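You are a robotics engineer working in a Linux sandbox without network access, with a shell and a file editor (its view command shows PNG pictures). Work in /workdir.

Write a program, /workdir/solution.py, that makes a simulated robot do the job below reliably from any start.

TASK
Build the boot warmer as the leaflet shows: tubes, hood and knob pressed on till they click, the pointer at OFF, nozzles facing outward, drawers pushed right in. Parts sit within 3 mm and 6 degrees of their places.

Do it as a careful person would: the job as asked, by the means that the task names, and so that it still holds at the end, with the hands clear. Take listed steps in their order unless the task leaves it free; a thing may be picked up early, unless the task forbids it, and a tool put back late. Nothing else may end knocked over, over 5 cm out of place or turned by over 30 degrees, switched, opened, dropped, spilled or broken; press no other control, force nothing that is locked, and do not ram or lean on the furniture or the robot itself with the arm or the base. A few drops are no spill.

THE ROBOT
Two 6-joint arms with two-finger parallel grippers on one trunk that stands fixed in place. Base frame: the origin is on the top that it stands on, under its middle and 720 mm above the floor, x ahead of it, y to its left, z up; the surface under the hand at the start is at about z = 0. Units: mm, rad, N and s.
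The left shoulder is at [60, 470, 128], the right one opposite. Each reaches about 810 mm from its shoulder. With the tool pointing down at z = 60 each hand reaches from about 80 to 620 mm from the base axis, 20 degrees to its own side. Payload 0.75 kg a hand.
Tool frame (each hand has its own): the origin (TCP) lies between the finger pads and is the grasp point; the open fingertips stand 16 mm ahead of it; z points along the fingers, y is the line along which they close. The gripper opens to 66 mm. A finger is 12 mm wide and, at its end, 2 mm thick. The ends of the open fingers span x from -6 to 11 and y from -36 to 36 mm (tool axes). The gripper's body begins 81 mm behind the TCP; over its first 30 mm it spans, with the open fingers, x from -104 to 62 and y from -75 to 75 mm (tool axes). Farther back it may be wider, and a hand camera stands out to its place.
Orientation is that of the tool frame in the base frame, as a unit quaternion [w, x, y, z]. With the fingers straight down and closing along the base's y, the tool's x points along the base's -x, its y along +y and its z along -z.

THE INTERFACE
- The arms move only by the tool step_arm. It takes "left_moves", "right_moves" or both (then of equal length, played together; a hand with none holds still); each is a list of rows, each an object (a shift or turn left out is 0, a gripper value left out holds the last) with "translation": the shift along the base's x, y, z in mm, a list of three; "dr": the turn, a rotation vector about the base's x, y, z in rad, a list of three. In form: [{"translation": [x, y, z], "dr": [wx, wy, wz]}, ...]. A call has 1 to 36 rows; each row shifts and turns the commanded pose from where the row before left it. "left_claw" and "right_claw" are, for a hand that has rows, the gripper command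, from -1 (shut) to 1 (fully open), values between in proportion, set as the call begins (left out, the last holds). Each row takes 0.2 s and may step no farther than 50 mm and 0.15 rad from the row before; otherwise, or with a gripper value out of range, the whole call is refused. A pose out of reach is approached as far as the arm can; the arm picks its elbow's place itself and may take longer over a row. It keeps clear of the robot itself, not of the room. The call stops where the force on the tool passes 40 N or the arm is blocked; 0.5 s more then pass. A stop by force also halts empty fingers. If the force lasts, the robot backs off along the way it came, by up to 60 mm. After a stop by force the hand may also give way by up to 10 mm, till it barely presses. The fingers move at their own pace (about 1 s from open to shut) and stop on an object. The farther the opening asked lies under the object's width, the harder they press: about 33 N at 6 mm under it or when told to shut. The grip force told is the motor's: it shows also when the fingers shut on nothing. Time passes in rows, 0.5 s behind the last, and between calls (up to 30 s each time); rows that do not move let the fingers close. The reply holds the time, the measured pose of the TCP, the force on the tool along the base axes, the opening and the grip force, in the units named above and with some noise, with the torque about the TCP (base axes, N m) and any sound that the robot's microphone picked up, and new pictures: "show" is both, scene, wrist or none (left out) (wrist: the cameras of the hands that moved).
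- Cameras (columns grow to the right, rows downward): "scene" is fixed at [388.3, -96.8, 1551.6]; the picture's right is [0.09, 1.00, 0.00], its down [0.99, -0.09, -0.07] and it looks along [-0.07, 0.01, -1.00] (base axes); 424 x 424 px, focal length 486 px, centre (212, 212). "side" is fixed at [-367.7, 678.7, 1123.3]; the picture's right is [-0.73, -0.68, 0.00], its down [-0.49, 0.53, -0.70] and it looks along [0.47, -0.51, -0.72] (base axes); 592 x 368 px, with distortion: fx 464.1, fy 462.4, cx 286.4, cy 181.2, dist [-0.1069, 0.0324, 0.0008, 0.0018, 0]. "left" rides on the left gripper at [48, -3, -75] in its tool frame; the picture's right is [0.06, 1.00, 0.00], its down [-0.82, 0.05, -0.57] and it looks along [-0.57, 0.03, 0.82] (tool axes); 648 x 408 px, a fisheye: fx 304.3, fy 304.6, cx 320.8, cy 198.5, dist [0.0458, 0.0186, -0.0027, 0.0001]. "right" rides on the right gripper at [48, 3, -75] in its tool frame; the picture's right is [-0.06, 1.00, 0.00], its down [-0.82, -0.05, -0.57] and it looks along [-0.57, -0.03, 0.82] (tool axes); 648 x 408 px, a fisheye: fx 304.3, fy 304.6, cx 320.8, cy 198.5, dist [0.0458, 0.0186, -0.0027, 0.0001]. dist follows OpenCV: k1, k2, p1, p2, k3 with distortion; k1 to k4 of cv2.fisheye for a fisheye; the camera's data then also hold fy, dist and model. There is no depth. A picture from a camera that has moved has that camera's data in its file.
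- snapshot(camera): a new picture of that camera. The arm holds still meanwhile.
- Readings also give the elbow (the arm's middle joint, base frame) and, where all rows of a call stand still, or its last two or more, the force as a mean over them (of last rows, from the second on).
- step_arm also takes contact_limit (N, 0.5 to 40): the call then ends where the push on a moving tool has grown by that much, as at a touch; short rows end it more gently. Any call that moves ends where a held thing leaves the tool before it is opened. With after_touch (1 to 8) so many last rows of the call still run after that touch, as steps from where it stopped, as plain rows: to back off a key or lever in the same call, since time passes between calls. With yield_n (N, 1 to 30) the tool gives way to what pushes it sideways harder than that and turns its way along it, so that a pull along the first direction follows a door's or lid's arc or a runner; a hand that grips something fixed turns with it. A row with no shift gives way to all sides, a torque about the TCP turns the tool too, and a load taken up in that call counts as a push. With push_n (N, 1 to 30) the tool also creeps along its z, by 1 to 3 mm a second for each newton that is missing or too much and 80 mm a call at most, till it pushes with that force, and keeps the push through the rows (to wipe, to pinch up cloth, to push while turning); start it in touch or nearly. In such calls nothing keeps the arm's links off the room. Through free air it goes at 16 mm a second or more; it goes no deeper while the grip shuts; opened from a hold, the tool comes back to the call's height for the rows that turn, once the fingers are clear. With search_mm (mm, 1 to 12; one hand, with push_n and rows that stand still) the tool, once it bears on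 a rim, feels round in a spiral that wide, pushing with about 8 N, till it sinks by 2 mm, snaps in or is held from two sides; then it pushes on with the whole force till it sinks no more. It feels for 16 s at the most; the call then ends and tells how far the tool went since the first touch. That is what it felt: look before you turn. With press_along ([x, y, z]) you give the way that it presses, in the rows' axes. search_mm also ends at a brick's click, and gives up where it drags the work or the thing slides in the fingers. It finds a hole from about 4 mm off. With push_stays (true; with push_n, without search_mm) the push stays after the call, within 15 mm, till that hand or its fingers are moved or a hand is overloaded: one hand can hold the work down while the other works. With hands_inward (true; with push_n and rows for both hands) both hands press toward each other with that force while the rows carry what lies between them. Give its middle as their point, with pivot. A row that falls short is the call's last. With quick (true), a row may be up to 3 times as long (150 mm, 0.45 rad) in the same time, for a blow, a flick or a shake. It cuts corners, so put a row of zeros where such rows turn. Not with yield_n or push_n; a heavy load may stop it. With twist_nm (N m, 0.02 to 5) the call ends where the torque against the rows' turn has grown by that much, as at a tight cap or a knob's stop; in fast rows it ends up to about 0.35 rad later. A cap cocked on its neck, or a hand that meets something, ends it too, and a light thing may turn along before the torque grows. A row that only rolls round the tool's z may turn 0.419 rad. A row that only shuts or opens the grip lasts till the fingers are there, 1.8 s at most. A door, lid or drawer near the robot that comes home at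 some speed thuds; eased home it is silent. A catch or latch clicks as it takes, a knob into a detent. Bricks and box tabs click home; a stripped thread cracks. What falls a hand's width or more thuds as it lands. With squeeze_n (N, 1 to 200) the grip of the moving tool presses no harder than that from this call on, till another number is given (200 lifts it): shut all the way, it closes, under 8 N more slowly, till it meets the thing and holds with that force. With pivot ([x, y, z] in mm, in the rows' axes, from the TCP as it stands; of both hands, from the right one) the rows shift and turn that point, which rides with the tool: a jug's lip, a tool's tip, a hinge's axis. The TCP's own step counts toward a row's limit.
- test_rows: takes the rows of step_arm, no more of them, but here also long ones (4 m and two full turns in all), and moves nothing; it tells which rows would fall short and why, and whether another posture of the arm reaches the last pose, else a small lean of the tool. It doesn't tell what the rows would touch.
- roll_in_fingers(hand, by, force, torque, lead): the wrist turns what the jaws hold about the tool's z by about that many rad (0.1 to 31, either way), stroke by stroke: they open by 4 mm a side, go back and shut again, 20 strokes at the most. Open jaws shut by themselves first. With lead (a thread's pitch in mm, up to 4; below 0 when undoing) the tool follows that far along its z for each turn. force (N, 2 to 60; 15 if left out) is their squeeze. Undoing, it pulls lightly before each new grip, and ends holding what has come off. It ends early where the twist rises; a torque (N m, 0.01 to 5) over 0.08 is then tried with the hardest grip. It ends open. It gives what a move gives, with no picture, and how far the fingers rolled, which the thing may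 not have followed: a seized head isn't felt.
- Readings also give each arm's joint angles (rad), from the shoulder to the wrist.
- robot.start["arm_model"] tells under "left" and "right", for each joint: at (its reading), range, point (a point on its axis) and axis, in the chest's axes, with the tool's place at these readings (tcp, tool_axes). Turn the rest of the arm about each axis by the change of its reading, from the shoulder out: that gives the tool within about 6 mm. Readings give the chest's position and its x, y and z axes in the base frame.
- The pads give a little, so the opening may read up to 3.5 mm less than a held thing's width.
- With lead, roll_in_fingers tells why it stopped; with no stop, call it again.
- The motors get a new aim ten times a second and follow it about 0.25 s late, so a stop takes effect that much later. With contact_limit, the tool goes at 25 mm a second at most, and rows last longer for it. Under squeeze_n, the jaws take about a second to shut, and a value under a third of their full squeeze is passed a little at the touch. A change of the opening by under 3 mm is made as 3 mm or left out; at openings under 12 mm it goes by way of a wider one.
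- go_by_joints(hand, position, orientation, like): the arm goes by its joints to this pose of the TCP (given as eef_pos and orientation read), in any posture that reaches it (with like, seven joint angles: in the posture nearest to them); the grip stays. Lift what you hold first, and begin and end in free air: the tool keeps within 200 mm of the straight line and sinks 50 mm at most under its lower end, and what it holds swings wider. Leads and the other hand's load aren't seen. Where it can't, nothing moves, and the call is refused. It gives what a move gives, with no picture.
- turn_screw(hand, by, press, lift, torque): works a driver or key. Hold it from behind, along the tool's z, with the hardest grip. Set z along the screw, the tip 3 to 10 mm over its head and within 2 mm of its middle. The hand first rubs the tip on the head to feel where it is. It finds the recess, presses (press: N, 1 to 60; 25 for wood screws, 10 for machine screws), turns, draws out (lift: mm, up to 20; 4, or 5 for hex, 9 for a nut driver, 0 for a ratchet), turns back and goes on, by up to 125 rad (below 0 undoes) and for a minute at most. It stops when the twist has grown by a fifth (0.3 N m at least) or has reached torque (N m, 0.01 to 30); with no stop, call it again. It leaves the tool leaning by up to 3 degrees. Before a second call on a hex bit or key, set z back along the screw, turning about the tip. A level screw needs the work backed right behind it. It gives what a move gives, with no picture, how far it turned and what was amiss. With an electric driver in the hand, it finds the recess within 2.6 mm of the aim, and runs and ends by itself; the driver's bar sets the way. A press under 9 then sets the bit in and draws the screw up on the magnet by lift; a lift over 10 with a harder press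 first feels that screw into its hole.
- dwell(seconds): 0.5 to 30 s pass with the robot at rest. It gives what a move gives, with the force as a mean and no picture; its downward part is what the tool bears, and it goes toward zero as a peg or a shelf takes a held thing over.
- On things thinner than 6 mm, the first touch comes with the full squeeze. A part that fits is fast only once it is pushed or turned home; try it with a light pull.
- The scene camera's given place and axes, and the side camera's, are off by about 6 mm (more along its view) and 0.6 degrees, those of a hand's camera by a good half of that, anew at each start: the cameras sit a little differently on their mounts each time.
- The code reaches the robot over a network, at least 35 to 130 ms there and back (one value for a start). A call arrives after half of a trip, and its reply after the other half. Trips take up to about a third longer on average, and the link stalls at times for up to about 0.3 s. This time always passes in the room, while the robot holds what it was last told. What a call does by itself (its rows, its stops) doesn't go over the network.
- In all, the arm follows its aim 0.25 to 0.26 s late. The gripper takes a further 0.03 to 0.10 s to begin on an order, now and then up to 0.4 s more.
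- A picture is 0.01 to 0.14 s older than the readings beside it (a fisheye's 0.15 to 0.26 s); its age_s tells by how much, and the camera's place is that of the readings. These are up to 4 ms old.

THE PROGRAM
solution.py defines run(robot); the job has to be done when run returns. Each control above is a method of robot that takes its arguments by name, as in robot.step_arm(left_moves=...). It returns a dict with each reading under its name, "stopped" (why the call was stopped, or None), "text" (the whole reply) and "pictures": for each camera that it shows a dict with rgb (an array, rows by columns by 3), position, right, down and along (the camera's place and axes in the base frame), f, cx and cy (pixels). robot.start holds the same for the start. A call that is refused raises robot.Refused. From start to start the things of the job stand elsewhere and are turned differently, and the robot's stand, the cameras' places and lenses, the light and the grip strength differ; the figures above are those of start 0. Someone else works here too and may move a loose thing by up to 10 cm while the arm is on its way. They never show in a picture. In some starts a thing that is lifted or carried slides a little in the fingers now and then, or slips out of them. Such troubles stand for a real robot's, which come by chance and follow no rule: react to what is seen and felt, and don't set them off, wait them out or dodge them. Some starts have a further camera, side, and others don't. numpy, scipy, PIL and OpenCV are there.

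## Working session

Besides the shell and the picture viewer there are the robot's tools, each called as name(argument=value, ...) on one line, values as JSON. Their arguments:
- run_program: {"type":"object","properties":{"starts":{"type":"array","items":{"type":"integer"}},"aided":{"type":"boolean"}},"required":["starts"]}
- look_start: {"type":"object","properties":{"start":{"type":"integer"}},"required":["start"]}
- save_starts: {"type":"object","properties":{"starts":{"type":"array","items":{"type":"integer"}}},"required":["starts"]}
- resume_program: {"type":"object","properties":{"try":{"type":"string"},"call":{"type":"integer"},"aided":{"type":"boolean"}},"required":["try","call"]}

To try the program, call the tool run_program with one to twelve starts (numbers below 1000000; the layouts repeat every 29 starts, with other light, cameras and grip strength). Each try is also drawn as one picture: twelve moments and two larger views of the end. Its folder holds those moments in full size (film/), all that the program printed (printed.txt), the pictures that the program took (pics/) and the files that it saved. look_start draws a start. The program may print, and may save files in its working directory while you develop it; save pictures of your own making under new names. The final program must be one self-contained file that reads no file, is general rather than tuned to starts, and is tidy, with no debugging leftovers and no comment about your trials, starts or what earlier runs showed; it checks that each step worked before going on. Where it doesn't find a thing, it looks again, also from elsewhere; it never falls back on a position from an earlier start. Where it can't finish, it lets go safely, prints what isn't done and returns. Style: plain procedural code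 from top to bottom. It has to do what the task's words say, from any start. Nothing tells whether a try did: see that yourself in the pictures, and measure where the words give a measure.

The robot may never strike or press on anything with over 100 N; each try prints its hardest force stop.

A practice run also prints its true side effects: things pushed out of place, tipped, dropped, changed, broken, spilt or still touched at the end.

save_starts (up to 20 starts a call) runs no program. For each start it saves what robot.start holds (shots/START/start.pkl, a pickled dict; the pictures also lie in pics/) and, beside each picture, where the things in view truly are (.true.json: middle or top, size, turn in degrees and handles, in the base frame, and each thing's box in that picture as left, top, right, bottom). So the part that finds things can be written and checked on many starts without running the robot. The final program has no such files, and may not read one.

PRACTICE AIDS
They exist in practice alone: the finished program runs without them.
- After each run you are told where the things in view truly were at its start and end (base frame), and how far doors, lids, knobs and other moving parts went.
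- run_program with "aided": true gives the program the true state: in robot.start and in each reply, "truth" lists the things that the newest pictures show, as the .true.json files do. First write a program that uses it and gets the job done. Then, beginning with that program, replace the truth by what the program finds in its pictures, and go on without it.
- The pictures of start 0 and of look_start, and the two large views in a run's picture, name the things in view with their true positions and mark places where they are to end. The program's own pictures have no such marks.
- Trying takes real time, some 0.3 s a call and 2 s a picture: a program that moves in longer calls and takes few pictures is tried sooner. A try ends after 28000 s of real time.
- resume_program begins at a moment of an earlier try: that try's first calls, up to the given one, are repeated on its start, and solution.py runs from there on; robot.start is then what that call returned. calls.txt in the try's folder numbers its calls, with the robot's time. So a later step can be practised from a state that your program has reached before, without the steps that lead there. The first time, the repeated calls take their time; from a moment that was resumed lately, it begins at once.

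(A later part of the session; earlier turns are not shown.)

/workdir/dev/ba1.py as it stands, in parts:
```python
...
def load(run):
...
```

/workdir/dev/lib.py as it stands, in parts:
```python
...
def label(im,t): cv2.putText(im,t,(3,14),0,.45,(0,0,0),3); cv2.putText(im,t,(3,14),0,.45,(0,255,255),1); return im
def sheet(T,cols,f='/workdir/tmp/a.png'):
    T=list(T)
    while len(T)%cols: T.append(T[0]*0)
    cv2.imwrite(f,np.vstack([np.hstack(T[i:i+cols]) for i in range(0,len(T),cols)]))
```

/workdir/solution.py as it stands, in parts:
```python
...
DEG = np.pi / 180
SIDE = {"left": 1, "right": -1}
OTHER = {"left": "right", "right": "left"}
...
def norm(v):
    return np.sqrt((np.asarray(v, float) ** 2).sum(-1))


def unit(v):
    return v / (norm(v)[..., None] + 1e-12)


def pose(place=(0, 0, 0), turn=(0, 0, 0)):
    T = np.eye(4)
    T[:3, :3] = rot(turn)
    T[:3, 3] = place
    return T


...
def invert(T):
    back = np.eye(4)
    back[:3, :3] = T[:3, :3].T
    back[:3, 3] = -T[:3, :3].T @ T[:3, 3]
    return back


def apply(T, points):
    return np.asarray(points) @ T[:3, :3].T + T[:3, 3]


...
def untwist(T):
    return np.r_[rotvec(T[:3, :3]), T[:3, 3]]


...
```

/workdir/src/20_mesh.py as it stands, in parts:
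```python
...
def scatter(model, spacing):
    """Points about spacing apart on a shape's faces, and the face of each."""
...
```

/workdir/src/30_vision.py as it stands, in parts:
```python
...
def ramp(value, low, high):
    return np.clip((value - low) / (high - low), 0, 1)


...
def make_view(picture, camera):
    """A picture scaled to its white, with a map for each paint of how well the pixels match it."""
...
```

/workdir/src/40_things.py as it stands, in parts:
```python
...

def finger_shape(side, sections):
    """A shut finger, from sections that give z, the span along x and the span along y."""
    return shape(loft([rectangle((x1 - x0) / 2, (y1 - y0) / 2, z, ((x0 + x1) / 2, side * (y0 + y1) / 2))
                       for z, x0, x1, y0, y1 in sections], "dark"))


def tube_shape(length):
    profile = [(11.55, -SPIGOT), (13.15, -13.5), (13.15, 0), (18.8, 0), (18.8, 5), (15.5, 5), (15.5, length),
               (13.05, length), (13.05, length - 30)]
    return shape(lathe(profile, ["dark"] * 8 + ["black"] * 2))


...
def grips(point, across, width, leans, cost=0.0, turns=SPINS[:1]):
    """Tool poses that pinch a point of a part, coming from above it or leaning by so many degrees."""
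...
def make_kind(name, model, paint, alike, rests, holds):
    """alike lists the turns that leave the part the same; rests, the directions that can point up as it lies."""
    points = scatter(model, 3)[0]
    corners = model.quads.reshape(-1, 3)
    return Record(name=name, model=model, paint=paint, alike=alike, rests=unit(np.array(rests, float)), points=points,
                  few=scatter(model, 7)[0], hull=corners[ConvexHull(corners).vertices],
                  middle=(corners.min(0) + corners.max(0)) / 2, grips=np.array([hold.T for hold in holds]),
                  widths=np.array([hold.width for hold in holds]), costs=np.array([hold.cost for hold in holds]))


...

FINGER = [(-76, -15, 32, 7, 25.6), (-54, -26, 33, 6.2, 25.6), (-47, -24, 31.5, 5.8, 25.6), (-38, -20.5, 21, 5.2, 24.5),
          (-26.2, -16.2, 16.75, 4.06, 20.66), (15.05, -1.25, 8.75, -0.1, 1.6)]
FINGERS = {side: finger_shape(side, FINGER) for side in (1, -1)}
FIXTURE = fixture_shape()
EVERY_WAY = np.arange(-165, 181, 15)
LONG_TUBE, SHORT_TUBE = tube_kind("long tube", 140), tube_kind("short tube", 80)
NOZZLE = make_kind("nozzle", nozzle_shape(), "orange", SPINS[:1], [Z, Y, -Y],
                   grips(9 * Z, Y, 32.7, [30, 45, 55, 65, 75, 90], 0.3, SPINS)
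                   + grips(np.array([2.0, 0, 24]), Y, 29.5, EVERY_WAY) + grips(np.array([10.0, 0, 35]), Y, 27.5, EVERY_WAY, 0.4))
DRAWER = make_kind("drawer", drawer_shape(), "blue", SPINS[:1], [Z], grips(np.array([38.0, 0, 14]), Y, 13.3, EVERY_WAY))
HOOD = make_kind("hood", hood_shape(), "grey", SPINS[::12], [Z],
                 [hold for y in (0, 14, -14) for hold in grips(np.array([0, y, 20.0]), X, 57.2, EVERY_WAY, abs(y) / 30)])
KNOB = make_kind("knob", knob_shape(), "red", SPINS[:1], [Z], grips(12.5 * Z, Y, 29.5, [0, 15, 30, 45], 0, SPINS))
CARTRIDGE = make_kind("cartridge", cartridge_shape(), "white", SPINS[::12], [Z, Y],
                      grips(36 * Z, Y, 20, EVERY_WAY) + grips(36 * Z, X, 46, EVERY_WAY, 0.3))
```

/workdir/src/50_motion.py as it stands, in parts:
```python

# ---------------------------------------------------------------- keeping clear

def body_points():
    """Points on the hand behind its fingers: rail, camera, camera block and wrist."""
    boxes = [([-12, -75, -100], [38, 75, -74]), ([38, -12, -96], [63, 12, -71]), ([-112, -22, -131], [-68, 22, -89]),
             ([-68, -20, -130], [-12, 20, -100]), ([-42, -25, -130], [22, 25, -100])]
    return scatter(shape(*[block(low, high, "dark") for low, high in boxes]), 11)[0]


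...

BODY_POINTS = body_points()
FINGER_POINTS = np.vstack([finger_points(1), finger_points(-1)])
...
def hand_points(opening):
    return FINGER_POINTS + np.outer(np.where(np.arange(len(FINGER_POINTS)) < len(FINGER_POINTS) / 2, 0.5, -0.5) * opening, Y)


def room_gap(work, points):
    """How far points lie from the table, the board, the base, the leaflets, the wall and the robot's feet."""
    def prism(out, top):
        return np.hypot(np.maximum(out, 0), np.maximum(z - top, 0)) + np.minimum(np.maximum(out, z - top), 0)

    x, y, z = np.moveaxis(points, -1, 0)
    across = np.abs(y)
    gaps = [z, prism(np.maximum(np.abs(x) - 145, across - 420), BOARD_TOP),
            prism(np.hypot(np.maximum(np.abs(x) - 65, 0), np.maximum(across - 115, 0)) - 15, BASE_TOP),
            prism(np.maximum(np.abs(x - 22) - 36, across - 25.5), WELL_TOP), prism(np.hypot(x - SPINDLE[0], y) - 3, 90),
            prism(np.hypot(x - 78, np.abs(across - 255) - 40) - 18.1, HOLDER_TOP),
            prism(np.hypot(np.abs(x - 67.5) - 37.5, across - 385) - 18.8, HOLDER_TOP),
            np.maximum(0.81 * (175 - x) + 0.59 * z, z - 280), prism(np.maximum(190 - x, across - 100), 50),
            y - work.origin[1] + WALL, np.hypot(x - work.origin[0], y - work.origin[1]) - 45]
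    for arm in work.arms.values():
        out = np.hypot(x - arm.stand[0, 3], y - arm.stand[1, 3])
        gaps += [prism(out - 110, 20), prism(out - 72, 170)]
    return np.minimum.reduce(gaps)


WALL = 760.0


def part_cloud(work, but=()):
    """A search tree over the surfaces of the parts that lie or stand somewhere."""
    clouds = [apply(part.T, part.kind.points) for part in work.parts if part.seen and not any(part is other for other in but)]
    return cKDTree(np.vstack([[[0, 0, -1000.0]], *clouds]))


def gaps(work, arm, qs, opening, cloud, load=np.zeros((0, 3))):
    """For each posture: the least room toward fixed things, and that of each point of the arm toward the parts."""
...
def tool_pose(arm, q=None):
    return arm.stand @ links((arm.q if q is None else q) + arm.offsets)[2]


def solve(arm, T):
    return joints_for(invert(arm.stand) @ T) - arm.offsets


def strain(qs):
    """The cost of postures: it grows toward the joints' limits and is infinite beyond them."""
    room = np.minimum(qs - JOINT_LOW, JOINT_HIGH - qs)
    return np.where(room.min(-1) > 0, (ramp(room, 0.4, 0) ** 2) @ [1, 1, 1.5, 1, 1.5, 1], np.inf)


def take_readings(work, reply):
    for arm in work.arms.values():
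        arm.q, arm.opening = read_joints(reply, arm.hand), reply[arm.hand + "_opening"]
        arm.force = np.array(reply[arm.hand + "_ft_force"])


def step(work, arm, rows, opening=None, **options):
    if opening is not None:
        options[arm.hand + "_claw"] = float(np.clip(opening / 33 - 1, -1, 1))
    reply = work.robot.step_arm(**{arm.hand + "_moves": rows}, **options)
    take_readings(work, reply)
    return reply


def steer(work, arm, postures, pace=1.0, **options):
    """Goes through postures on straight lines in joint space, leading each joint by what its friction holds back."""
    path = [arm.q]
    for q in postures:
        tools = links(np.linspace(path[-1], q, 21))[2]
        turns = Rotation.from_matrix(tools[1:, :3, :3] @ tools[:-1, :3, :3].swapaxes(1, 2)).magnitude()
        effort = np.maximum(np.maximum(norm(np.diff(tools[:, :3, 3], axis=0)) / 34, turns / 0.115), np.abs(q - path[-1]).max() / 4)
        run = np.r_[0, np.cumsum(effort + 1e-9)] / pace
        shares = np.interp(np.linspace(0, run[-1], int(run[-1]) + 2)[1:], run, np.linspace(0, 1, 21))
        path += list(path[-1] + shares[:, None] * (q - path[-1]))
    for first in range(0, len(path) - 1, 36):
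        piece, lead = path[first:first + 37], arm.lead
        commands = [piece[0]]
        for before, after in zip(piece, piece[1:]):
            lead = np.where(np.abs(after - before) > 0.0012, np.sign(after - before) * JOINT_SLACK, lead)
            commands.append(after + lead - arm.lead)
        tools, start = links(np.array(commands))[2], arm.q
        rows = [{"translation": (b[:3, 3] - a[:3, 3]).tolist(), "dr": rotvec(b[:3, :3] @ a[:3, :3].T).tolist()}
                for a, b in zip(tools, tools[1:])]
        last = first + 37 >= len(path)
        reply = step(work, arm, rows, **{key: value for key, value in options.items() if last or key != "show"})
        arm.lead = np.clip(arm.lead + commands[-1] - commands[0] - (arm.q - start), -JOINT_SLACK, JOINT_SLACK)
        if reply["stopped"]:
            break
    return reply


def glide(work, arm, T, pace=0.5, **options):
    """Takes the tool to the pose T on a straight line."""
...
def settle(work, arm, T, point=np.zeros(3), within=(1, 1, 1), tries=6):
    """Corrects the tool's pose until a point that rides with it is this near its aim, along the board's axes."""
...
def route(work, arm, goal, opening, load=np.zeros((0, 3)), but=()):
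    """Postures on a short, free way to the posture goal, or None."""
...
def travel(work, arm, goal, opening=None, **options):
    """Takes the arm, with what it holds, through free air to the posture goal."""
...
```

```bash
cd /workdir; python - <<'E'
s=open('src/40_things.py').read(); m=open('src/50_motion.py').read()
a=m.index('def body_points'); b=m.index('def room_gap')
hand=m[a:b]; m=m[:a]+m[b:]
m=m.replace('''WALL = 760.0


''','').replace('''keeping clear

''','''keeping clear

WALL = 760.0


''')
f0=s.index('def finger_shape'); f1=s.index('def tube_shape'); fs=s[f0:f1]; s=s[:f0]+s[f1:]
g0=s.index('FINGER = ['); g1=s.index('FIXTURE = '); fg=s[g0:g1]; s=s[:g0]+s[g1:]
hand=hand.replace('BODY_POINTS = body',fg+'BODY_POINTS = body')
open('src/35_hand.py','w').write('\n\n# ---------------------------------------------------------------- the hand\n\n'+fs+hand.rstrip()+'\n')
s=s.replace('''    corners = model.quads.reshape(-1, 3)
''','''    corners, tree = model.quads.reshape(-1, 3), cKDTree(scatter(model, 1.5)[0])
    holds = [hold for hold in holds if all(
        tree.query(apply(hold.T, group), distance_upper_bound=room)[0].min() > room
        for group, room in ((hand_points(hold.width + 5), 1.6), (BODY_POINTS, 12)))]
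''')
open('src/40_things.py','w').write(s)
m=m.replace('''        last = first + 37 >= len(path)
        reply = step(work, arm, rows, **{key: value for key, value in options.items() if last or key != "show"})
''','''        if picture and first + 34 >= len(path) - 1:
            rows, options["show"] = rows + [{}, {}], "wrist"
        reply = step(work, arm, rows, **options)
''').replace('range(0, len(path) - 1, 36)','range(0, len(path) - 1, 34)').replace('path[first:first + 37]','path[first:first + 35]').replace('def steer(work, arm, postures, pace=1.0, **options)','def steer(work, arm, postures, pace=1.0, picture=False, **options)')
open('src/50_motion.py','w').write(m)
E
cat > src/70_plan.py <<'E'


# ---------------------------------------------------------------- choosing grips

def stance(arm, kind, T, out):
    """The ways of an arm to hold a part at the pose T, which it leaves or reaches by the shift out.

    Their costs count only the postures until check_stance has added what stands in the way.
    """
    tools = T @ kind.alike[:, None] @ kind.grips
    qs = solve(arm, np.array([tools, tools @ pose(-30 * Z), tools @ pose(-60 * Z), pose(out / 2) @ tools, pose(out) @ tools]))
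    cost = strain(qs).max(0) + 0.3 * (1 + tools[..., 2, 2])
    cost[(np.abs(qs - qs[0]).max((0, 3)) > 0.8) | (tools[..., 2, 2] > 0.2)] = np.inf
    return Record(arm=arm, T=T, out=out, tools=tools, qs=qs, cost=cost, openings=np.zeros(cost.shape))


def check_stance(work, spot, turn, grip, width, cloud):
    """Adds to the cost of one way of holding how tight it is, and picks the fingers' opening for it."""
    def tightness(qs, opening):
        fixed, loose = gaps(work, spot.arm, qs, opening, cloud)
        if fixed.min() < 1.5 or loose[:, len(FINGER_POINTS):].min() < 0:
            return np.inf
        return ramp(fixed.min(), 7, 0) ** 2 + 2 * ramp(loose.min(), 12, 2) ** 2 + 0.1 * (loose < 2.5).sum(1).max()

    qs = spot.qs[:, turn, grip]
    cost, opening = tightness(qs[[0, 3, 4]], width), 66
    if cost < np.inf:
        extra, opening = min((tightness(qs[:3], min(width + more, 66)) + price, min(width + more, 66))
                             for more, price in ((22, 0), (13, 0.4)))
        cost = max(cost, extra)
    spot.cost[turn, grip] += cost
    spot.openings[turn, grip] = opening


def cheapest(work, part, plans):
    """The cheapest of some plans, with its legs' grips; a plan is a price and a list of pairs of stances."""
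    def best_grip(leg):
        total = part.kind.costs + leg[0].cost.min(0) + leg[1].cost.min(0)
        return total.argmin(), total.min()

    cloud = part_cloud(work, [part])
    bounds = [0.0] * len(plans)
    while plans and min(bounds) < np.inf:
        chosen = int(np.argmin(bounds))
        price, legs = plans[chosen]
        picks = [best_grip(leg) for leg in legs]
        total = price + sum(cost for _, cost in picks)
        if total > bounds[chosen]:
            bounds[chosen] = total
            continue
        ways = [(spot, spot.cost[:, grip].argmin(), grip) for leg, (grip, _) in zip(legs, picks) for spot in leg]
        unchecked = [way for way in ways if not way[0].openings[way[1:]]]
        if not unchecked:
            return Record(cost=total, arm=ways[0][0].arm, grip=ways[0][2], direct=len(legs) == 1, ends=[
                Record(spot=spot, T=spot.T @ part.kind.alike[turn], tool=spot.tools[turn, grip], opening=spot.openings[turn, grip])
                for spot, turn, grip in ways[:2]])
        for spot, turn, grip in unchecked:
            check_stance(work, spot, turn, grip, part.kind.widths[grip], cloud)
    return None
E
cat > dev/e5.py <<'E'


import pickle,time
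np.set_printoptions(precision=1,suppress=True,linewidth=200)
class Logged:
    def __init__(s,robot): s.robot=robot; s.start=robot.start; s.Refused=robot.Refused; s.log=[]; s.n=0
    def __getattr__(s,name):
        def f(**k):
            r=getattr(s.robot,name)(**k); s.n+=1; s.log.append((name,k,r))
            extra=[l for l in r['text'].split('\n') if not l.startswith(('left','right','time','chest')) and l.strip()]
            if extra or r['stopped']: say('   #%d'%s.n,r['stopped'],extra)
            return r
        return f
OUT=[]
def say(*a): OUT.append(' '.join(map(str,a)))
def look(work,arm,reply):
    tool=tool_pose(arm); view=make_view(reply['pictures'][arm.hand],tool@arm.mount)
    view.covers=[(FINGERS[s],tool@pose(s*arm.opening/2*Y)) for s in(1,-1)]; view.tool=tool; return view
def setup(robot):
    CAL=pickle.load(open('/workdir/tmp/cal.pkl','rb')); K={'long':LONG_TUBE,'shor':SHORT_TUBE,'oran':NOZZLE,'blue':DRAWER,'grey':HOOD,'red ':KNOB,'whit':CARTRIDGE}
    work=Record(robot=Logged(robot),origin=np.array([-345,25,0.]),unseen_height=0,shots=[])
    work.arms={h:Record(hand=h,stand=CAL['24',h]['stand'],offsets=CAL['24',h]['off'],mount=CAL['24',h]['mount'],lead=np.zeros(6),held=None) for h in SIDE}
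    take_readings(work,robot.start)
    work.parts=[Record(kind=K[k],T=T,seen=True) for k,T,_ in pickle.load(open('/workdir/tmp/pf.pkl','rb'))]
    work.parts.append(Record(kind=NOZZLE,T=pose([78,295,27]),seen=True))
    return work
PARK=np.array([0,-.6,1.6,0,1.7,0])
def truth(work,r,part):
    c=apply(part.T,part.kind.middle)-work.origin
    ts=[t for t in r.get('truth',[]) if part.kind.name.split()[-1] in t['name'] and part.kind.name.split()[0] in t['name']]
    if ts:
        t=min(ts,key=lambda t:norm(t['centre']-c)); return np.array(t['centre'])+work.origin,t['yaw'],t.get('tilt')
def carry(work,part,goal,out,push,search,hand):
    kind=part.kind; arm=work.arms[hand]; t0=time.time()
    plan=cheapest(work,part,[(0,[(stance(arm,kind,part.T,45*Z),stance(arm,kind,goal,out+unit(out)*22))])])
    if plan is None: say('no plan',kind.name); return
    a,b=plan.ends; G=kind.grips[plan.grip]; say('==',kind.name,'call',work.robot.n,'cost %.2f'%plan.cost,'%.1fs'%(time.time()-t0),G[:3,3],G[:3,2]*10,a.opening,b.opening,b.tool[:3,2]*10)
    views=[look(work,arm,travel(work,arm,solve(arm,a.tool@pose(-60*Z)),a.opening,picture=True))]
    views.append(look(work,arm,glide(work,arm,a.tool@pose(-28*Z),picture=True)))
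    f=fit(kind.model,a.T,views,[.05]*3+[2]*3,pivot=pose(apply(a.T,kind.middle))); say('refit %.2f'%f.met,f.moved*[57,57,57,1,1,1]); part.T=f.T
    work.shots+=[(v,kind.name,f.T) for v in views[1:]]
    ok=settle(work,arm,f.T@G,within=(1.2,1.2,1.5)); say('settled',ok,work.robot.n,tool_pose(arm)[:3,3]-(f.T@G)[:3,3])
    r=step(work,arm,[{}]*6,0); say('shut',arm.opening,r[hand+'_grasp_force'],arm.force)
    part.in_hand=invert(tool_pose(arm))@part.T; arm.held=part
    def inhand(r):
        v=look(work,arm,r); f=fit(kind.model,v.tool@part.in_hand,[v],[.05,.12,.05,3,2,3],pivot=v.tool,reaches=(10,7,4,2.5,1.5)); part.in_hand=invert(v.tool)@f.T; part.T=f.T
        say('inhand %.2f'%f.met,f.moved*[57,57,57,1,1,1],'vs plan',untwist(part.in_hand@G)*[57,57,57,1,1,1],'open',arm.opening,'mid',apply(f.T,kind.middle),truth(work,r,part)); work.shots.append((v,kind.name,f.T)); return v
    inhand(glide(work,arm,pose(45*Z)@tool_pose(arm),picture=True))
    park(work,OTHER[hand])
    v=inhand(travel(work,arm,solve(arm,pose(b.spot.out)@b.T@invert(part.in_hand)),picture=True))
    f=fit(FIXTURE,np.eye(4),[v],[.003]*3+[1]*3,pivot=goal,covers=[(kind.model,part.T)]+[(p.kind.model,p.T) for p in work.parts if p is not part]); say('fixture %.2f'%f.met,f.moved*[57,57,57,1,1,1])
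    aim=f.T@b.T; u=unit(out); tip=apply(part.in_hand,kind.hull[np.argsort(apply(goal,kind.hull)@u)[:24]].mean(0)*(abs(u@goal[:3,:3])>.5))
    def rel(): return untwist(tool_pose(arm)@part.in_hand@invert(aim))[:3]*57,apply(tool_pose(arm),tip)-apply(aim@invert(part.in_hand),tip)
    n=work.robot.n; ok=settle(work,arm,pose(out+u*5)@aim@invert(part.in_hand),tip,.6+abs(u)*2.5); say('entry',ok,work.robot.n-n,*rel(),arm.force)
    r=step(work,arm,[{}]*3,push_n=push,press_along=(-u).tolist(),show='wrist',**({'search_mm':search} if search else {})); say('pushed',*rel(),arm.force,'t',r['time']); inhand(r)
    for k in range(2):
        if rel()[1]@u>1.5:
            r=step(work,arm,[{}]*12,push_n=30,press_along=(-u).tolist(),show='wrist'); say('pushed more',*rel(),arm.force,'t',r['time'])
    part.T=tool_pose(arm)@part.in_hand
    step(work,arm,[{}]*4,b.opening); arm.held=None; say('opened',*rel(),arm.force)
    r=glide(work,arm,tool_pose(arm)@pose(-60*Z),picture=True); v=look(work,arm,r); f=fit(kind.model,part.T,[v],[.05]*3+[3]*3,pivot=pose(apply(part.T,kind.middle))); part.T=f.T
    say('left at %.2f'%f.met,f.T[:3,3],'mid',apply(f.T,kind.middle),truth(work,r,part)); work.shots.append((v,kind.name,f.T))
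def park(work,hand):
    arm=work.arms[hand]
    if abs(arm.q[:3]-PARK[:3]).max()>.1: travel(work,arm,np.r_[PARK[:5],arm.q[5]])
def run(robot):
    work=setup(robot)
    def P(kind,s,k=0): return [p for p in parts0 if p[0].kind is kind and p[1]*s>0][k][0]
    parts0=[(p,p.T[1,3]) for p in work.parts]
    try:
        park(work,'right')
        for args in JOBS(P):
            try: park(work,OTHER[args[-1]]); carry(work,*args)
            except Trouble as e: say('TROUBLE',e); step(work,work.arms[args[-1]],[{}]*4,66); work.arms[args[-1]].held=None
            open('out.txt','w').write('\n'.join(OUT))
    finally:
        open('out.txt','w').write('\n'.join(OUT)); pickle.dump((work.robot.log,[(v.colour.astype(np.float16),v.lens,v.camera,v.covers,n,T) for v,n,T in work.shots]),open('log.pkl','wb'))
def JOBS(P):
    return [(P(DRAWER,1),pose([0,108.65,17.2],Z*90*DEG),69.5*Y,15,4,'left'),
        (P(CARTRIDGE,1),pose([41,0,60],Z*90*DEG),23*Z,10,4,'left'),
        (P(CARTRIDGE,-1),pose([3,0,60],Z*90*DEG),23*Z,10,4,'right'),
        (P(HOOD,1),pose([22,0,79],Z*90*DEG),26*Z,15,4,'left'),
        (P(KNOB,-1),pose([-46,0,79.5],Z*90*DEG),10*Z,15,4,'right'),
        (P(LONG_TUBE,-1),pose([43,-95,79]),16*Z,15,4,'right'),
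        (P(SHORT_TUBE,-1),pose([-43,-95,79]),16*Z,15,4,'right'),
        (P(LONG_TUBE,1),pose([43,95,79]),16*Z,15,4,'left'),
        (P(NOZZLE,1,1),pose([43,95,219],Z*90*DEG),16*Z,10,4,'left')]
E
cat src/*.py dev/e5.py > solution.py
cat > tmp/p1.py <<'E'
exec(open('solution.py').read())
class R: start=pickle.load(open('shots/24/start.pkl','rb')); Refused=None
work=setup(R); work.arms['right'].q=PARK; work.arms['left'].q=PARK
print([(k.name,len(k.grips)) for k in(LONG_TUBE,SHORT_TUBE,NOZZLE,DRAWER,HOOD,KNOB,CARTRIDGE)])
parts0=[(p,p.T[1,3]) for p in work.parts]
def P(kind,s,k=0): return [p for p in parts0 if p[0].kind is kind and p[1]*s>0][k][0]
for part,goal,out,_,_,h in JOBS(P):
    arm=work.arms[h]; kind=part.kind; t0=time.time()
    A,B=stance(arm,kind,part.T,45*Z),stance(arm,kind,goal,out+unit(out)*22)
    plan=cheapest(work,part,[(0,[(A,B)])])
    if plan is None: print(kind.name,'none',(A.cost.min(0)<99).sum(),(B.cost.min(0)<99).sum()); continue
    a,b=plan.ends; G=kind.grips[plan.grip]; t1=time.time()
    w=route(work,arm,solve(arm,a.tool@pose(-60*Z)),a.opening); arm.q=solve(arm,pose(45*Z)@a.tool)
    w2=route(work,arm,solve(arm,pose(b.spot.out)@b.tool),30,apply(invert(G),kind.few),[part]); arm.q=PARK
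    print(kind.name,'cost %.2f'%plan.cost,'%.1fs %.1fs'%(t1-t0,time.time()-t1),G[:3,3],G[:3,2]*10,a.opening,b.opening,b.tool[:3,2]*10,solve(arm,b.tool),w and len(w),w2 and len(w2)); part.T=goal
E
time python tmp/p1.py
```

```text
[('long tube', 110), ('short tube', 64), ('nozzle', 272), ('drawer', 25), ('hood', 144), ('knob', 192), ('cartridge', 96)]
drawer cost 0.26 0.1s 0.1s [42.   0.  19.1] [-2.6  0.  -9.7] 35.3 35.3 [-0.  -2.6 -9.7] [-0.8  0.3  1.8 -0.2  0.9 -2.2] 1 3
cartridge cost 0.82 0.2s 0.1s [-5.2  0.  39.9] [ 5.   0.  -8.7] 42.0 42.0 [-0.  -5.  -8.7] [-0.9  0.6  1.2 -0.3  1.  -2.3] 1 2
cartridge cost 0.63 0.2s 0.1s [ 0.   4.  41.1] [ 0.  -2.6 -9.7] 66.0 66.0 [ 2.6 -0.  -9.7] [ 1.1  0.6  1.2 -0.3  1.3 -2. ] 1 2
hood cost 1.24 0.3s 0.1s [ 0.   6.  22.5] [ 0.  -7.1 -7.1] 66.0 66.0 [ 7.1 -0.  -7.1] [-1.3  0.7  1.2  0.9  1.2  1.6] 1 2
knob cost 2.22 1.1s 0.1s [-3.   5.2 15. ] [ 3.5 -6.1 -7.1] 42.5 42.5 [ 6.1  3.5 -7.1] [ 1.3  0.3  1.9 -1.   0.6 -1.7] 1 2
long tube cost 1.17 1.5s 0.1s [ 6.5  0.  50.3] [-9.1  0.  -4.2] 53.0 53.0 [ 2.3  8.8 -4.2] [0.6 0.2 2.1 1.7 0.7 1. ] 1 2
short tube cost 0.64 0.2s 0.7s [ 6.   0.  31.5] [-7.1  0.  -7.1] 53.0 53.0 [ 6.1 -3.5 -7.1] [ 1.3  0.4  1.6 -0.8  1.5 -1.1] 1 2
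long tube cost 5.27 8.1s 0.2s [ 4.4  0.  41.8] [-9.1  0.  -4.2] 44.0 53.0 [-4.5 -7.8 -4.2] [-0.5  0.6  1.4 -1.1  1.4  2. ] 1 3
nozzle cost 1.87 0.3s 0.1s [10.8  0.  41.4] [-5.   0.  -8.7] 49.5 49.5 [-0.  -5.  -8.7] [-0.7  0.3  1.2 -0.3  1.4  0.9] 3 2
real	0m14.870s
user	0m14.969s
sys	0m0.044s
```

run_program(starts=[24], aided=true)

```text
start 24: the program ran to its end; ended at 411 s after 142 calls; force stops 1, the hardest at 46 N; side effects: none; picture: runs/008_start24/film.png
truly, at the start (base frame, mm): orange nozzle middle [442.0, 135.0, 27.0], turned -52.0 degrees; orange nozzle middle [445.0, -187.0, 24.0], turned -32.0 degrees; orange nozzle middle [439.0, 270.0, 49.0], turned 0.0 degrees; orange nozzle middle [484.0, -354.0, 21.0], turned 78.0 degrees; white filter cartridge middle [376.0, 281.0, 31.0], turned -74.0 degrees; blue drip drawer middle [187.0, 172.0, 20.0], turned 74.0 degrees; white filter cartridge middle [266.0, -336.0, 31.0], turned -22.0 degrees; blue drip drawer middle [245.0, -239.0, 22.0], turned -90.0 degrees; long air tube middle [338.0, 415.0, 23.0], turned 142.0 degrees; long air tube middle [417.0, -456.0, 23.0], turned -168.0 degrees; short air tube middle [296.0, 416.0, 22.0], turned 136.0 degrees; short air tube middle [291.0, -477.0, 23.0], turned -20.0 degrees; grey filter hood middle [189.0, 374.0, 21.0], turned 174.0 degrees; red timer knob middle [192.0, -393.0, 15.0], turned 31.0 degrees; boot warmer base middle [345.0, -25.0, 49.0], turned -90.0 degrees; beige work board middle [345.0, -25.0, 14.0], turned -90.0 degrees
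truly, at the end (base frame, mm): orange nozzle middle [446.0, 28.0, 27.0], turned -52.0 degrees; orange nozzle middle [447.0, -294.0, 24.0], turned -32.0 degrees; orange nozzle middle [445.0, 161.0, 49.0], turned -9.0 degrees; orange nozzle middle [487.0, -449.0, 20.0], turned 101.0 degrees; white filter cartridge middle [382.0, 175.0, 31.0], turned -75.0 degrees; blue drip drawer middle [347.0, 28.0, 26.0], turned 91.0 degrees; white filter cartridge middle [266.0, -442.0, 31.0], turned -23.0 degrees; blue drip drawer middle [246.0, -344.0, 22.0], turned -91.0 degrees; long air tube middle [369.0, 73.0, 46.0], turned -11.0 degrees; long air tube middle [440.0, -628.0, 18.0], turned 89.0 degrees; short air tube middle [260.0, 440.0, 18.0], turned 95.0 degrees; short air tube middle [272.0, -590.0, 20.0], turned -163.0 degrees; grey filter hood middle [176.0, 354.0, 16.0], turned 147.0 degrees; red timer knob middle [181.0, -415.0, 9.0], turned -13.0 degrees; boot warmer base middle [348.0, -142.0, 49.0], turned -90.0 degrees; yellow football shirt middle [627.0, -15.0, 35.0], its own corners (two of the hem, then the upper outer ends) [[546.0, -10.0, 2.0], [622.0, 8.0, 1.0], [643.0, -113.0, 1.0], [566.0, 58.0, 3.0]], the middle of its top edge [719.0, -68.0, 2.0], 17% lying open
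```

```bash
cd /workdir; cut -c1-420 runs/008_start24/out.txt | head -60
```

```text
== drawer call 1 cost 0.26 0.1s [42.   0.  19.1] [-2.6  0.  -9.7] 35.3 35.3 [-0.  -2.6 -9.7]
refit 0.60 [-1.5 -4.  -0.2 -1.4 -0.7  1.4]
settled True 5 [-0.4 -0.6 -1. ]
shut 12.9 33.1 [0.  0.3 0. ]
inhand 0.61 [ 0.3 -2.9 -0.   0.6  0.3 -1.7] vs plan [ 0.4 -3.2  0.2  0.5  0.3 -2.8] open 12.9 mid [-158.8  198.8   61.5] (array([-159.,  198.,   62.]), 74.0, 10)
inhand 0.61 [ 0.  -0.1  0.   0.1 -0.  -0.2] vs plan [ 0.4 -3.3  0.2  0.6  0.3 -3. ] open 12.9 mid [ -0.9 200.1  27.8] (array([ -1., 200.,  28.]), 91.0, 3)
fixture 0.80 [ 0.1  0.1 -0.  -0.3  0.2 -1. ]
entry True 3 [0.  0.2 0.2] [-0.3 74.  -0.4] [ 0.4  0.4 -2.4]
   #12 stopped in row 3 (left hand): it sank and bears again, or is held from two sides; the commanded pose is now the measured one ['the left tool went since the first touch: [-4.6, -58.3, 2.4]', 'stopped in row 3 (left hand): it sank and bears again, or is held from two sides; the commanded pose is now the measured one']
pushed [-0.1  0.   0.9] [ 0.1 12.3  7.2] [-1.2  0.1 -0.5] t 31.0
inhand 0.60 [-0.4  0.2  0.2 -0.1 -0.1  0.1] vs plan [-0.1 -3.2  0.4  0.5  0.2 -2.9] open 12.9 mid [ -0.1 121.1  36.1] (array([  0., 121.,  37.]), 91.0, 3)
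pushed more [0.7 0.5 0.5] [  9.1 -43.5   3.2] [-4.2 13.1  0.5] t 34.2
opened [0.  0.9 0.1] [ -3.3 -57.6   6.7] [-2.6  3.6  0.1]
left at 0.04 [ 6.9 64.8 14.9] mid [ 7.4 65.  27.5] (array([ 5., 53., 26.]), 91.0, 5)
== cartridge call 15 cost 0.82 0.2s [-5.2  0.  39.9] [ 5.   0.  -8.7] 42.0 42.0 [-0.  -5.  -8.7]
refit 0.07 [-1.7 -0.9 -2.5 -0.1 -0.9 -0.1]
settled True 18 [0.9 0.3 0.6]
shut 0.0 26.0 [ 0.9 -0.2  1.5]
inhand 0.22 [ 0.3 -0.9 -1.1 -0.3 -1.  -0. ] vs plan [ 0.2 -1.1 -1.1 -1.1 -0.7 -0.4] open 0.0 mid [ 31.5 305.3  74.2] (array([ 38., 203.,  31.]), -74.0, 0)
inhand 0.08 [ 0.3  0.1 -0.7 -0.9 -0.6  0.3] vs plan [ 0.5 -1.  -1.7 -2.  -1.2 -0.1] open 0.0 mid [ 42.5   1.2 116.6] (array([ 38., 203.,  31.]), -74.0, 0)
fixture 0.06 [ 0.   0.  -0.  -0.   1.3  0.6]
entry False 6 [-0.2  0.1  0.3] [ 0.4 -0.2 26.5] [ 2.9 -3.1  0.2]
   #28 None ['the left tool went since the first touch: [-10.5, 3.1, -0.1]']
pushed [-2.2 -1.9  2.6] [-7.7  1.9 -8.1] [ 4.5 -1.2  7.8] t 75.9
inhand 0.01 [ 0.  -0.2 -0.  -0.6  0.  -0.2] vs plan [ 0.5 -1.2 -1.7 -2.6 -1.2 -0.3] open 0.0 mid [31.9  2.7 74.4] (array([ 38., 203.,  31.]), -74.0, 0)
opened [-1.9 -1.5  2.9] [-4.7  5.3 -7.5] [ 5.1 -1.   7.7]
left at 0.02 [32.6  1.6 53. ] mid [31.8  2.4 75. ] (array([ 38., 203.,  31.]), -74.0, 0)
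== cartridge call 31 cost 0.72 0.4s [ 0.   0.9 42.4] [ 0.   2.6 -9.7] 66.0 66.0 [ 2.6 -0.  -9.7]
refit 0.02 [ 0.5  0.8 -0.4 -0.8  1.4  0.4]
settled True 38 [0.9 0.1 0. ]
shut 0.0 24.1 [ 1.8  0.4 -0.6]
inhand 0.03 [-0.5  1.8  0.7 -1.8 -0.2 -1. ] vs plan [-0.7  1.9  0.7 -1.8  0.2 -0.3] open 0.0 mid [ -78.8 -308.1   76.4] (array([ -72., -415.,   31.]), -22.0, 0)
inhand 0.11 [-0.6 -0.  -1.1 -1.   1.4  0.2] vs plan [-1.3  1.9 -0.4 -2.7  1.6 -0.1] open 0.0 mid [ 10.4   6.9 108.5] (array([ 38., 203.,  31.]), -74.0, 0)
fixture 0.06 [-0.   0.  -0.   0.3  0.2  1.1]
entry True 2 [-0.   0.1 -0.2] [ 0.4  0.3 27.6] [3.2 5.6 0.7]
   #45 None ['the right tool went since the first touch: [-6.6, -6.1, 0.1]']
pushed [ 1.9 -1.6 -0.7] [-6.6 -4.7 -5.8] [-0.5 -7.1  9.9] t 129.4
inhand 0.09 [ 1.  -3.8 -0.8  0.4  0.9 -0. ] vs plan [-0.3 -1.9 -1.2 -2.4  2.6 -0.3] open 0.0 mid [-2.9 -4.  77.4] (array([ 38., 203.,  31.]), -74.0, 0)
opened [ 1.8 -5.6  1.9] [-16.9   9.9  -4.7] [2.  5.2 9.1]
left at 0.12 [-0.8 -3.1 57.6] mid [-3.  -3.4 79.5] (array([ 38., 203.,  31.]), -74.0, 0)
== hood call 48 cost 2.23 0.4s [ 0.   5.2 23.9] [ 0.  -5.  -8.7] 66.0 66.0 [ 5.  -0.  -8.7]
refit 0.08 [-3.2 -1.6  0.2  0.2 -1.  -0.8]
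   #52 stopped in row 2 (left hand): the force on the tool passed its limit at 46 N (the readings are from after the stop); the commanded pose is now the measured one ['stops so far: 1, the hardest at 46 N', 'stopped in row 2 (left hand): the force on the tool passed its limit at 46 N (the readings are from after the stop); the commanded pose is now the measured one']
settled False 52 [ -5.2 -11.6  21.3]
   #53 None ['stops so far: 1, the hardest at 46 N']
shut 0.0 25.0 [-0.3 -0.2 -0.9]
   #54 None ['stops so far: 1, the hardest at 46 N']
inhand 0.06 [ 0.1 -7.1 -2.3  3.7  0.8 -2.4] vs plan [-0.4 -8.8 -5.7  0.1  1.9 22.6] open 0.0 mid [-155.8  391.8   70.4] (array([-169.,  379.,   16.]), 147.0, 0)
   #55 None ['stops so far: 1, the hardest at 46 N']
inhand 0.12 [ 0.8  3.6 -0.2 -2.8  0.2 -0.4] vs plan [ 0.2 -5.1 -6.  -1.3  1.8 22.1] open 0.0 mid [ 20.4  -4.4 137.5] (array([-169.,  379.,   16.]), 147.0, 0)
fixture 0.08 [-0.2  0.2  0.2 -1.  -1.7  2.6]
   #56 None ['stops so far: 1, the hardest at 46 N']
   #57 None ['stops so far: 1, the hardest at 46 N']
   #58 None ['stops so far: 1, the hardest at 46 N']
   #59 None ['stops so far: 1, the hardest at 46 N']
   #60 None ['stops so far: 1, the hardest at 46 N']
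   #61 None ['stops so far: 1, the hardest at 46 N']
entry False 6 [ 0. -0. -0.] [-0.2  1.6 30.9] [-1.   3.3 -0.7]
   #62 None ['the left tool went since the first touch: [-12.3, 2.5, -0.2]', 'stops so far: 1, the hardest at 46 N']
pushed [-1.5 -1.7  2.1] [-12.1   5.4 -30.9] [ 6.5 -8.6  9.1] t 183.9
```

```bash
cd /workdir; cat > tmp/v1.py <<'E'
exec(open('dev/lib.py').read())
log,shots=pickle.load(open(sys.argv[1]+'/log.pkl','rb'))
T=[]
for i in map(int,sys.argv[2:]):
    n,k,r=log[i-1]; p=list(r['pictures'].values())[0]; T.append(label(np.ascontiguousarray(((p['rgb'][...,::-1]/255.)**.7*255).astype(np.uint8)),str(i)))
    print(i,[(t['name'][:10],t['centre'],t['yaw'],t.get('tilt')) for t in r['truth'] if t['size'][0]>200 or 'drawer' in t['name']])
sheet(T,2)
E
python tmp/v1.py runs/008_start24 8 12 13 15; sed -n 8,16p runs/008_start24/calls.txt
```

```text
8 [('blue drip ', [344.0, 175.0, 28.0], 91.0, 3), ('blue drip ', [245.0, -239.0, 22.0], -90.0, 0), ('boot warme', [345.0, -25.0, 49.0], -90.0, 0), ('beige work', [345.0, -25.0, 14.0], -90.0, 0)]
12 [('blue drip ', [345.0, 96.0, 37.0], 91.0, 3), ('blue drip ', [245.0, -288.0, 22.0], -90.0, 0), ('beige work', [345.0, -73.0, 14.0], -90.0, 0), ('boot warme', [344.0, -83.0, 49.0], -89.0, 0)]
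13 [('blue drip ', [354.0, 40.0, 32.0], 90.0, 2), ('blue drip ', [252.0, -342.0, 22.0], -90.0, 0), ('beige work', [352.0, -128.0, 14.0], -90.0, 0), ('boot warme', [352.0, -139.0, 49.0], -90.0, 0)]
15 [('blue drip ', [350.0, 28.0, 26.0], 91.0, 5), ('blue drip ', [252.0, -342.0, 22.0], -90.0, 0), ('boot warme', [352.0, -139.0, 49.0], -90.0, 0), ('beige work', [352.0, -128.0, 14.0], -90.0, 0)]
8 15.9 s step_arm
9 17.1 s step_arm
10 18.0 s step_arm
11 18.8 s step_arm
12 31.0 s step_arm
13 34.2 s step_arm
14 35.9 s step_arm
15 37.8 s step_arm
16 41.1 s step_arm
```

View /workdir/tmp/a.png

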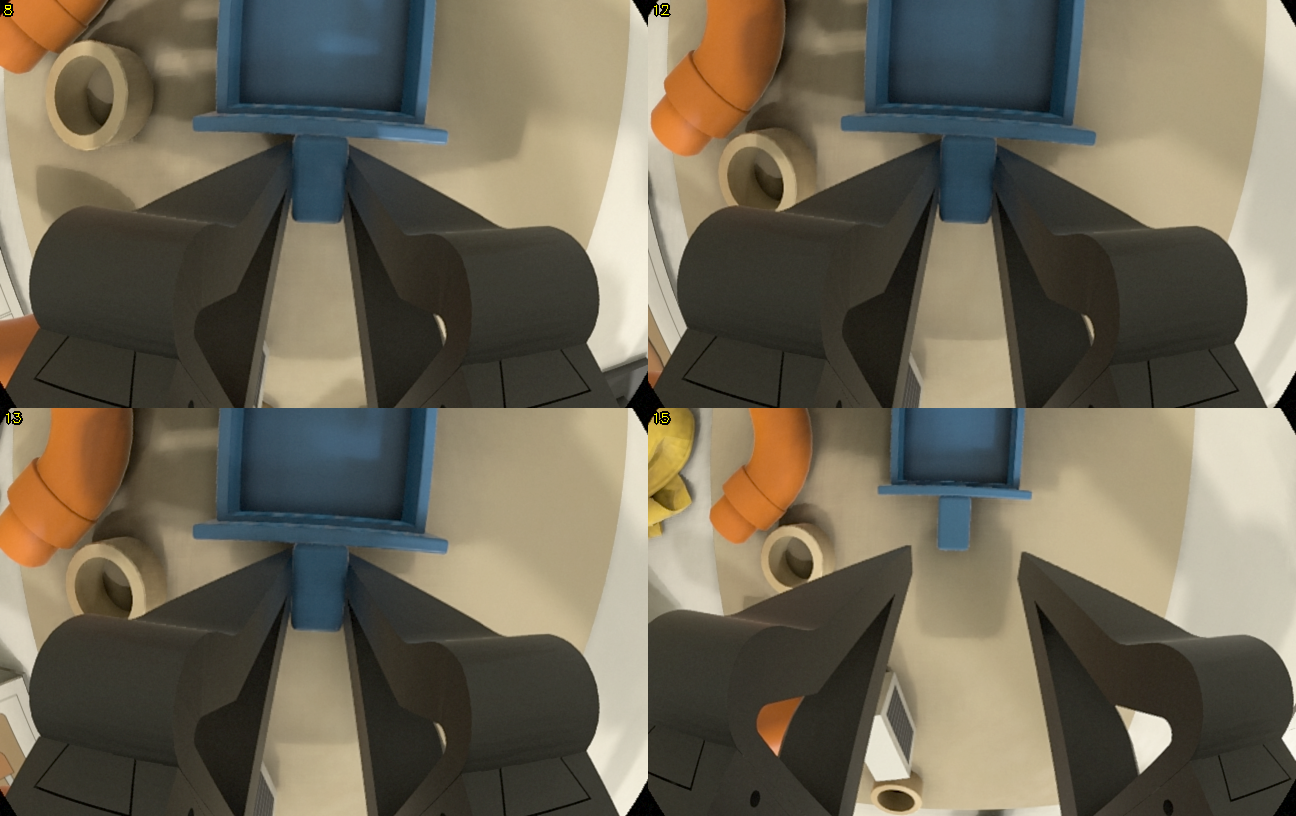

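```bash
cd /workdir; python - <<'E'
s=open('dev/e5.py').read()
s=s.replace("('left','right','time','chest')","('left','right','time','chest','stop')")
a=s.index("    r=step(work,arm,[{}]*3,push_n=push"); b=s.index("    part.T=tool_pose(arm)@part.in_hand\n")
s=s[:a]+'''    D=norm(out); at=lambda d:pose(u*d)@aim@invert(part.in_hand)
    if kind is DRAWER:
        for d in (D+2,D-1,D-4,D-8,D-15,D-30,D-45,10,3,0,-2):
            r=glide(work,arm,at(d),pace=.15,picture=True); c=truth(work,r,part); B=[t['centre'] for t in r['truth'] if 'base' in t['name']]; say('in %.0f'%d,*rel(),arm.force,c,B)
    else:
        r=glide(work,arm,at(D-7),pace=.12); say('down',*rel(),arm.force)
        if rel()[1]@u>D-3:
            r=step(work,arm,[{}]*3,push_n=8,press_along=(-u).tolist(),search_mm=search); say('searched',*rel(),arm.force,'t',r['time'])
        for k in range(5):
            d0=rel()[1]@u; r=glide(work,arm,at(max(d0-7,-6)),pace=.15); say('down',*rel(),arm.force)
            if d0-rel()[1]@u<2: break
        for F in (12,25):
            r=step(work,arm,[{}]*8,push_n=F,press_along=(-u).tolist(),show='wrist'); say('pushed',F,*rel(),arm.force,'t',r['time'],truth(work,r,part))
        inhand(r)
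'''+s[b:]
s=s.replace("say('left at","say([(t['centre'],t['yaw']) for t in r['truth'] if t['size'][0]>200],'left at")
s=s.replace('''return [(P(DRAWER,1),pose([0,108.65,17.2],Z*90*DEG),69.5*Y,15,4,'left'),
        ''','return [').replace('''16*Z,10,4,'left')]''','''16*Z,10,4,'left'),
        (P(DRAWER,1),pose([0,108.65,17.2],Z*90*DEG),69.5*Y,15,4,'left')]''')
open('dev/e5.py','w').write(s)
E
cat src/*.py dev/e5.py > solution.py
```

```text
(no output)
```

run_program(starts=[24], aided=true)

```text
start 24: the program ran to its end; ended at 357 s after 194 calls; force stops 3, the hardest at 40 N; side effects: none; picture: runs/009_start24/film.png
truly, at the start (base frame, mm): orange nozzle middle [442.0, 135.0, 27.0], turned -52.0 degrees; orange nozzle middle [445.0, -187.0, 24.0], turned -32.0 degrees; orange nozzle middle [439.0, 270.0, 49.0], turned 0.0 degrees; orange nozzle middle [484.0, -354.0, 21.0], turned 78.0 degrees; white filter cartridge middle [376.0, 281.0, 31.0], turned -74.0 degrees; blue drip drawer middle [187.0, 172.0, 20.0], turned 74.0 degrees; white filter cartridge middle [266.0, -336.0, 31.0], turned -22.0 degrees; blue drip drawer middle [245.0, -239.0, 22.0], turned -90.0 degrees; long air tube middle [338.0, 415.0, 23.0], turned 142.0 degrees; long air tube middle [417.0, -456.0, 23.0], turned -168.0 degrees; short air tube middle [296.0, 416.0, 22.0], turned 136.0 degrees; short air tube middle [291.0, -477.0, 23.0], turned -20.0 degrees; grey filter hood middle [189.0, 374.0, 21.0], turned 174.0 degrees; red timer knob middle [192.0, -393.0, 15.0], turned 31.0 degrees; boot warmer base middle [345.0, -25.0, 49.0], turned -90.0 degrees; beige work board middle [345.0, -25.0, 14.0], turned -90.0 degrees
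truly, at the end (base frame, mm): orange nozzle middle [445.0, 136.0, 27.0], turned -52.0 degrees; orange nozzle middle [449.0, -186.0, 24.0], turned -32.0 degrees; orange nozzle middle [388.0, 86.0, 241.0], turned 102.0 degrees; orange nozzle middle [485.0, -354.0, 21.0], turned 84.0 degrees; white filter cartridge middle [390.0, -25.0, 81.0], turned -90.0 degrees; blue drip drawer middle [350.0, 84.0, 29.0], turned 90.0 degrees; white filter cartridge middle [353.0, -25.0, 81.0], turned 90.0 degrees; blue drip drawer middle [249.0, -239.0, 22.0], turned -90.0 degrees; long air tube middle [392.0, 70.0, 141.0], turned -166.0 degrees; long air tube middle [439.0, -626.0, 18.0], turned 88.0 degrees; short air tube middle [293.0, 418.0, 22.0], turned 143.0 degrees; short air tube middle [294.0, -478.0, 23.0], turned -21.0 degrees; grey filter hood middle [371.0, -25.0, 95.0], turned 90.0 degrees; red timer knob middle [194.0, -393.0, 14.0], turned 31.0 degrees; boot warmer base middle [349.0, -25.0, 49.0], turned -90.0 degrees; beige work board middle [349.0, -25.0, 14.0], turned -90.0 degrees
```

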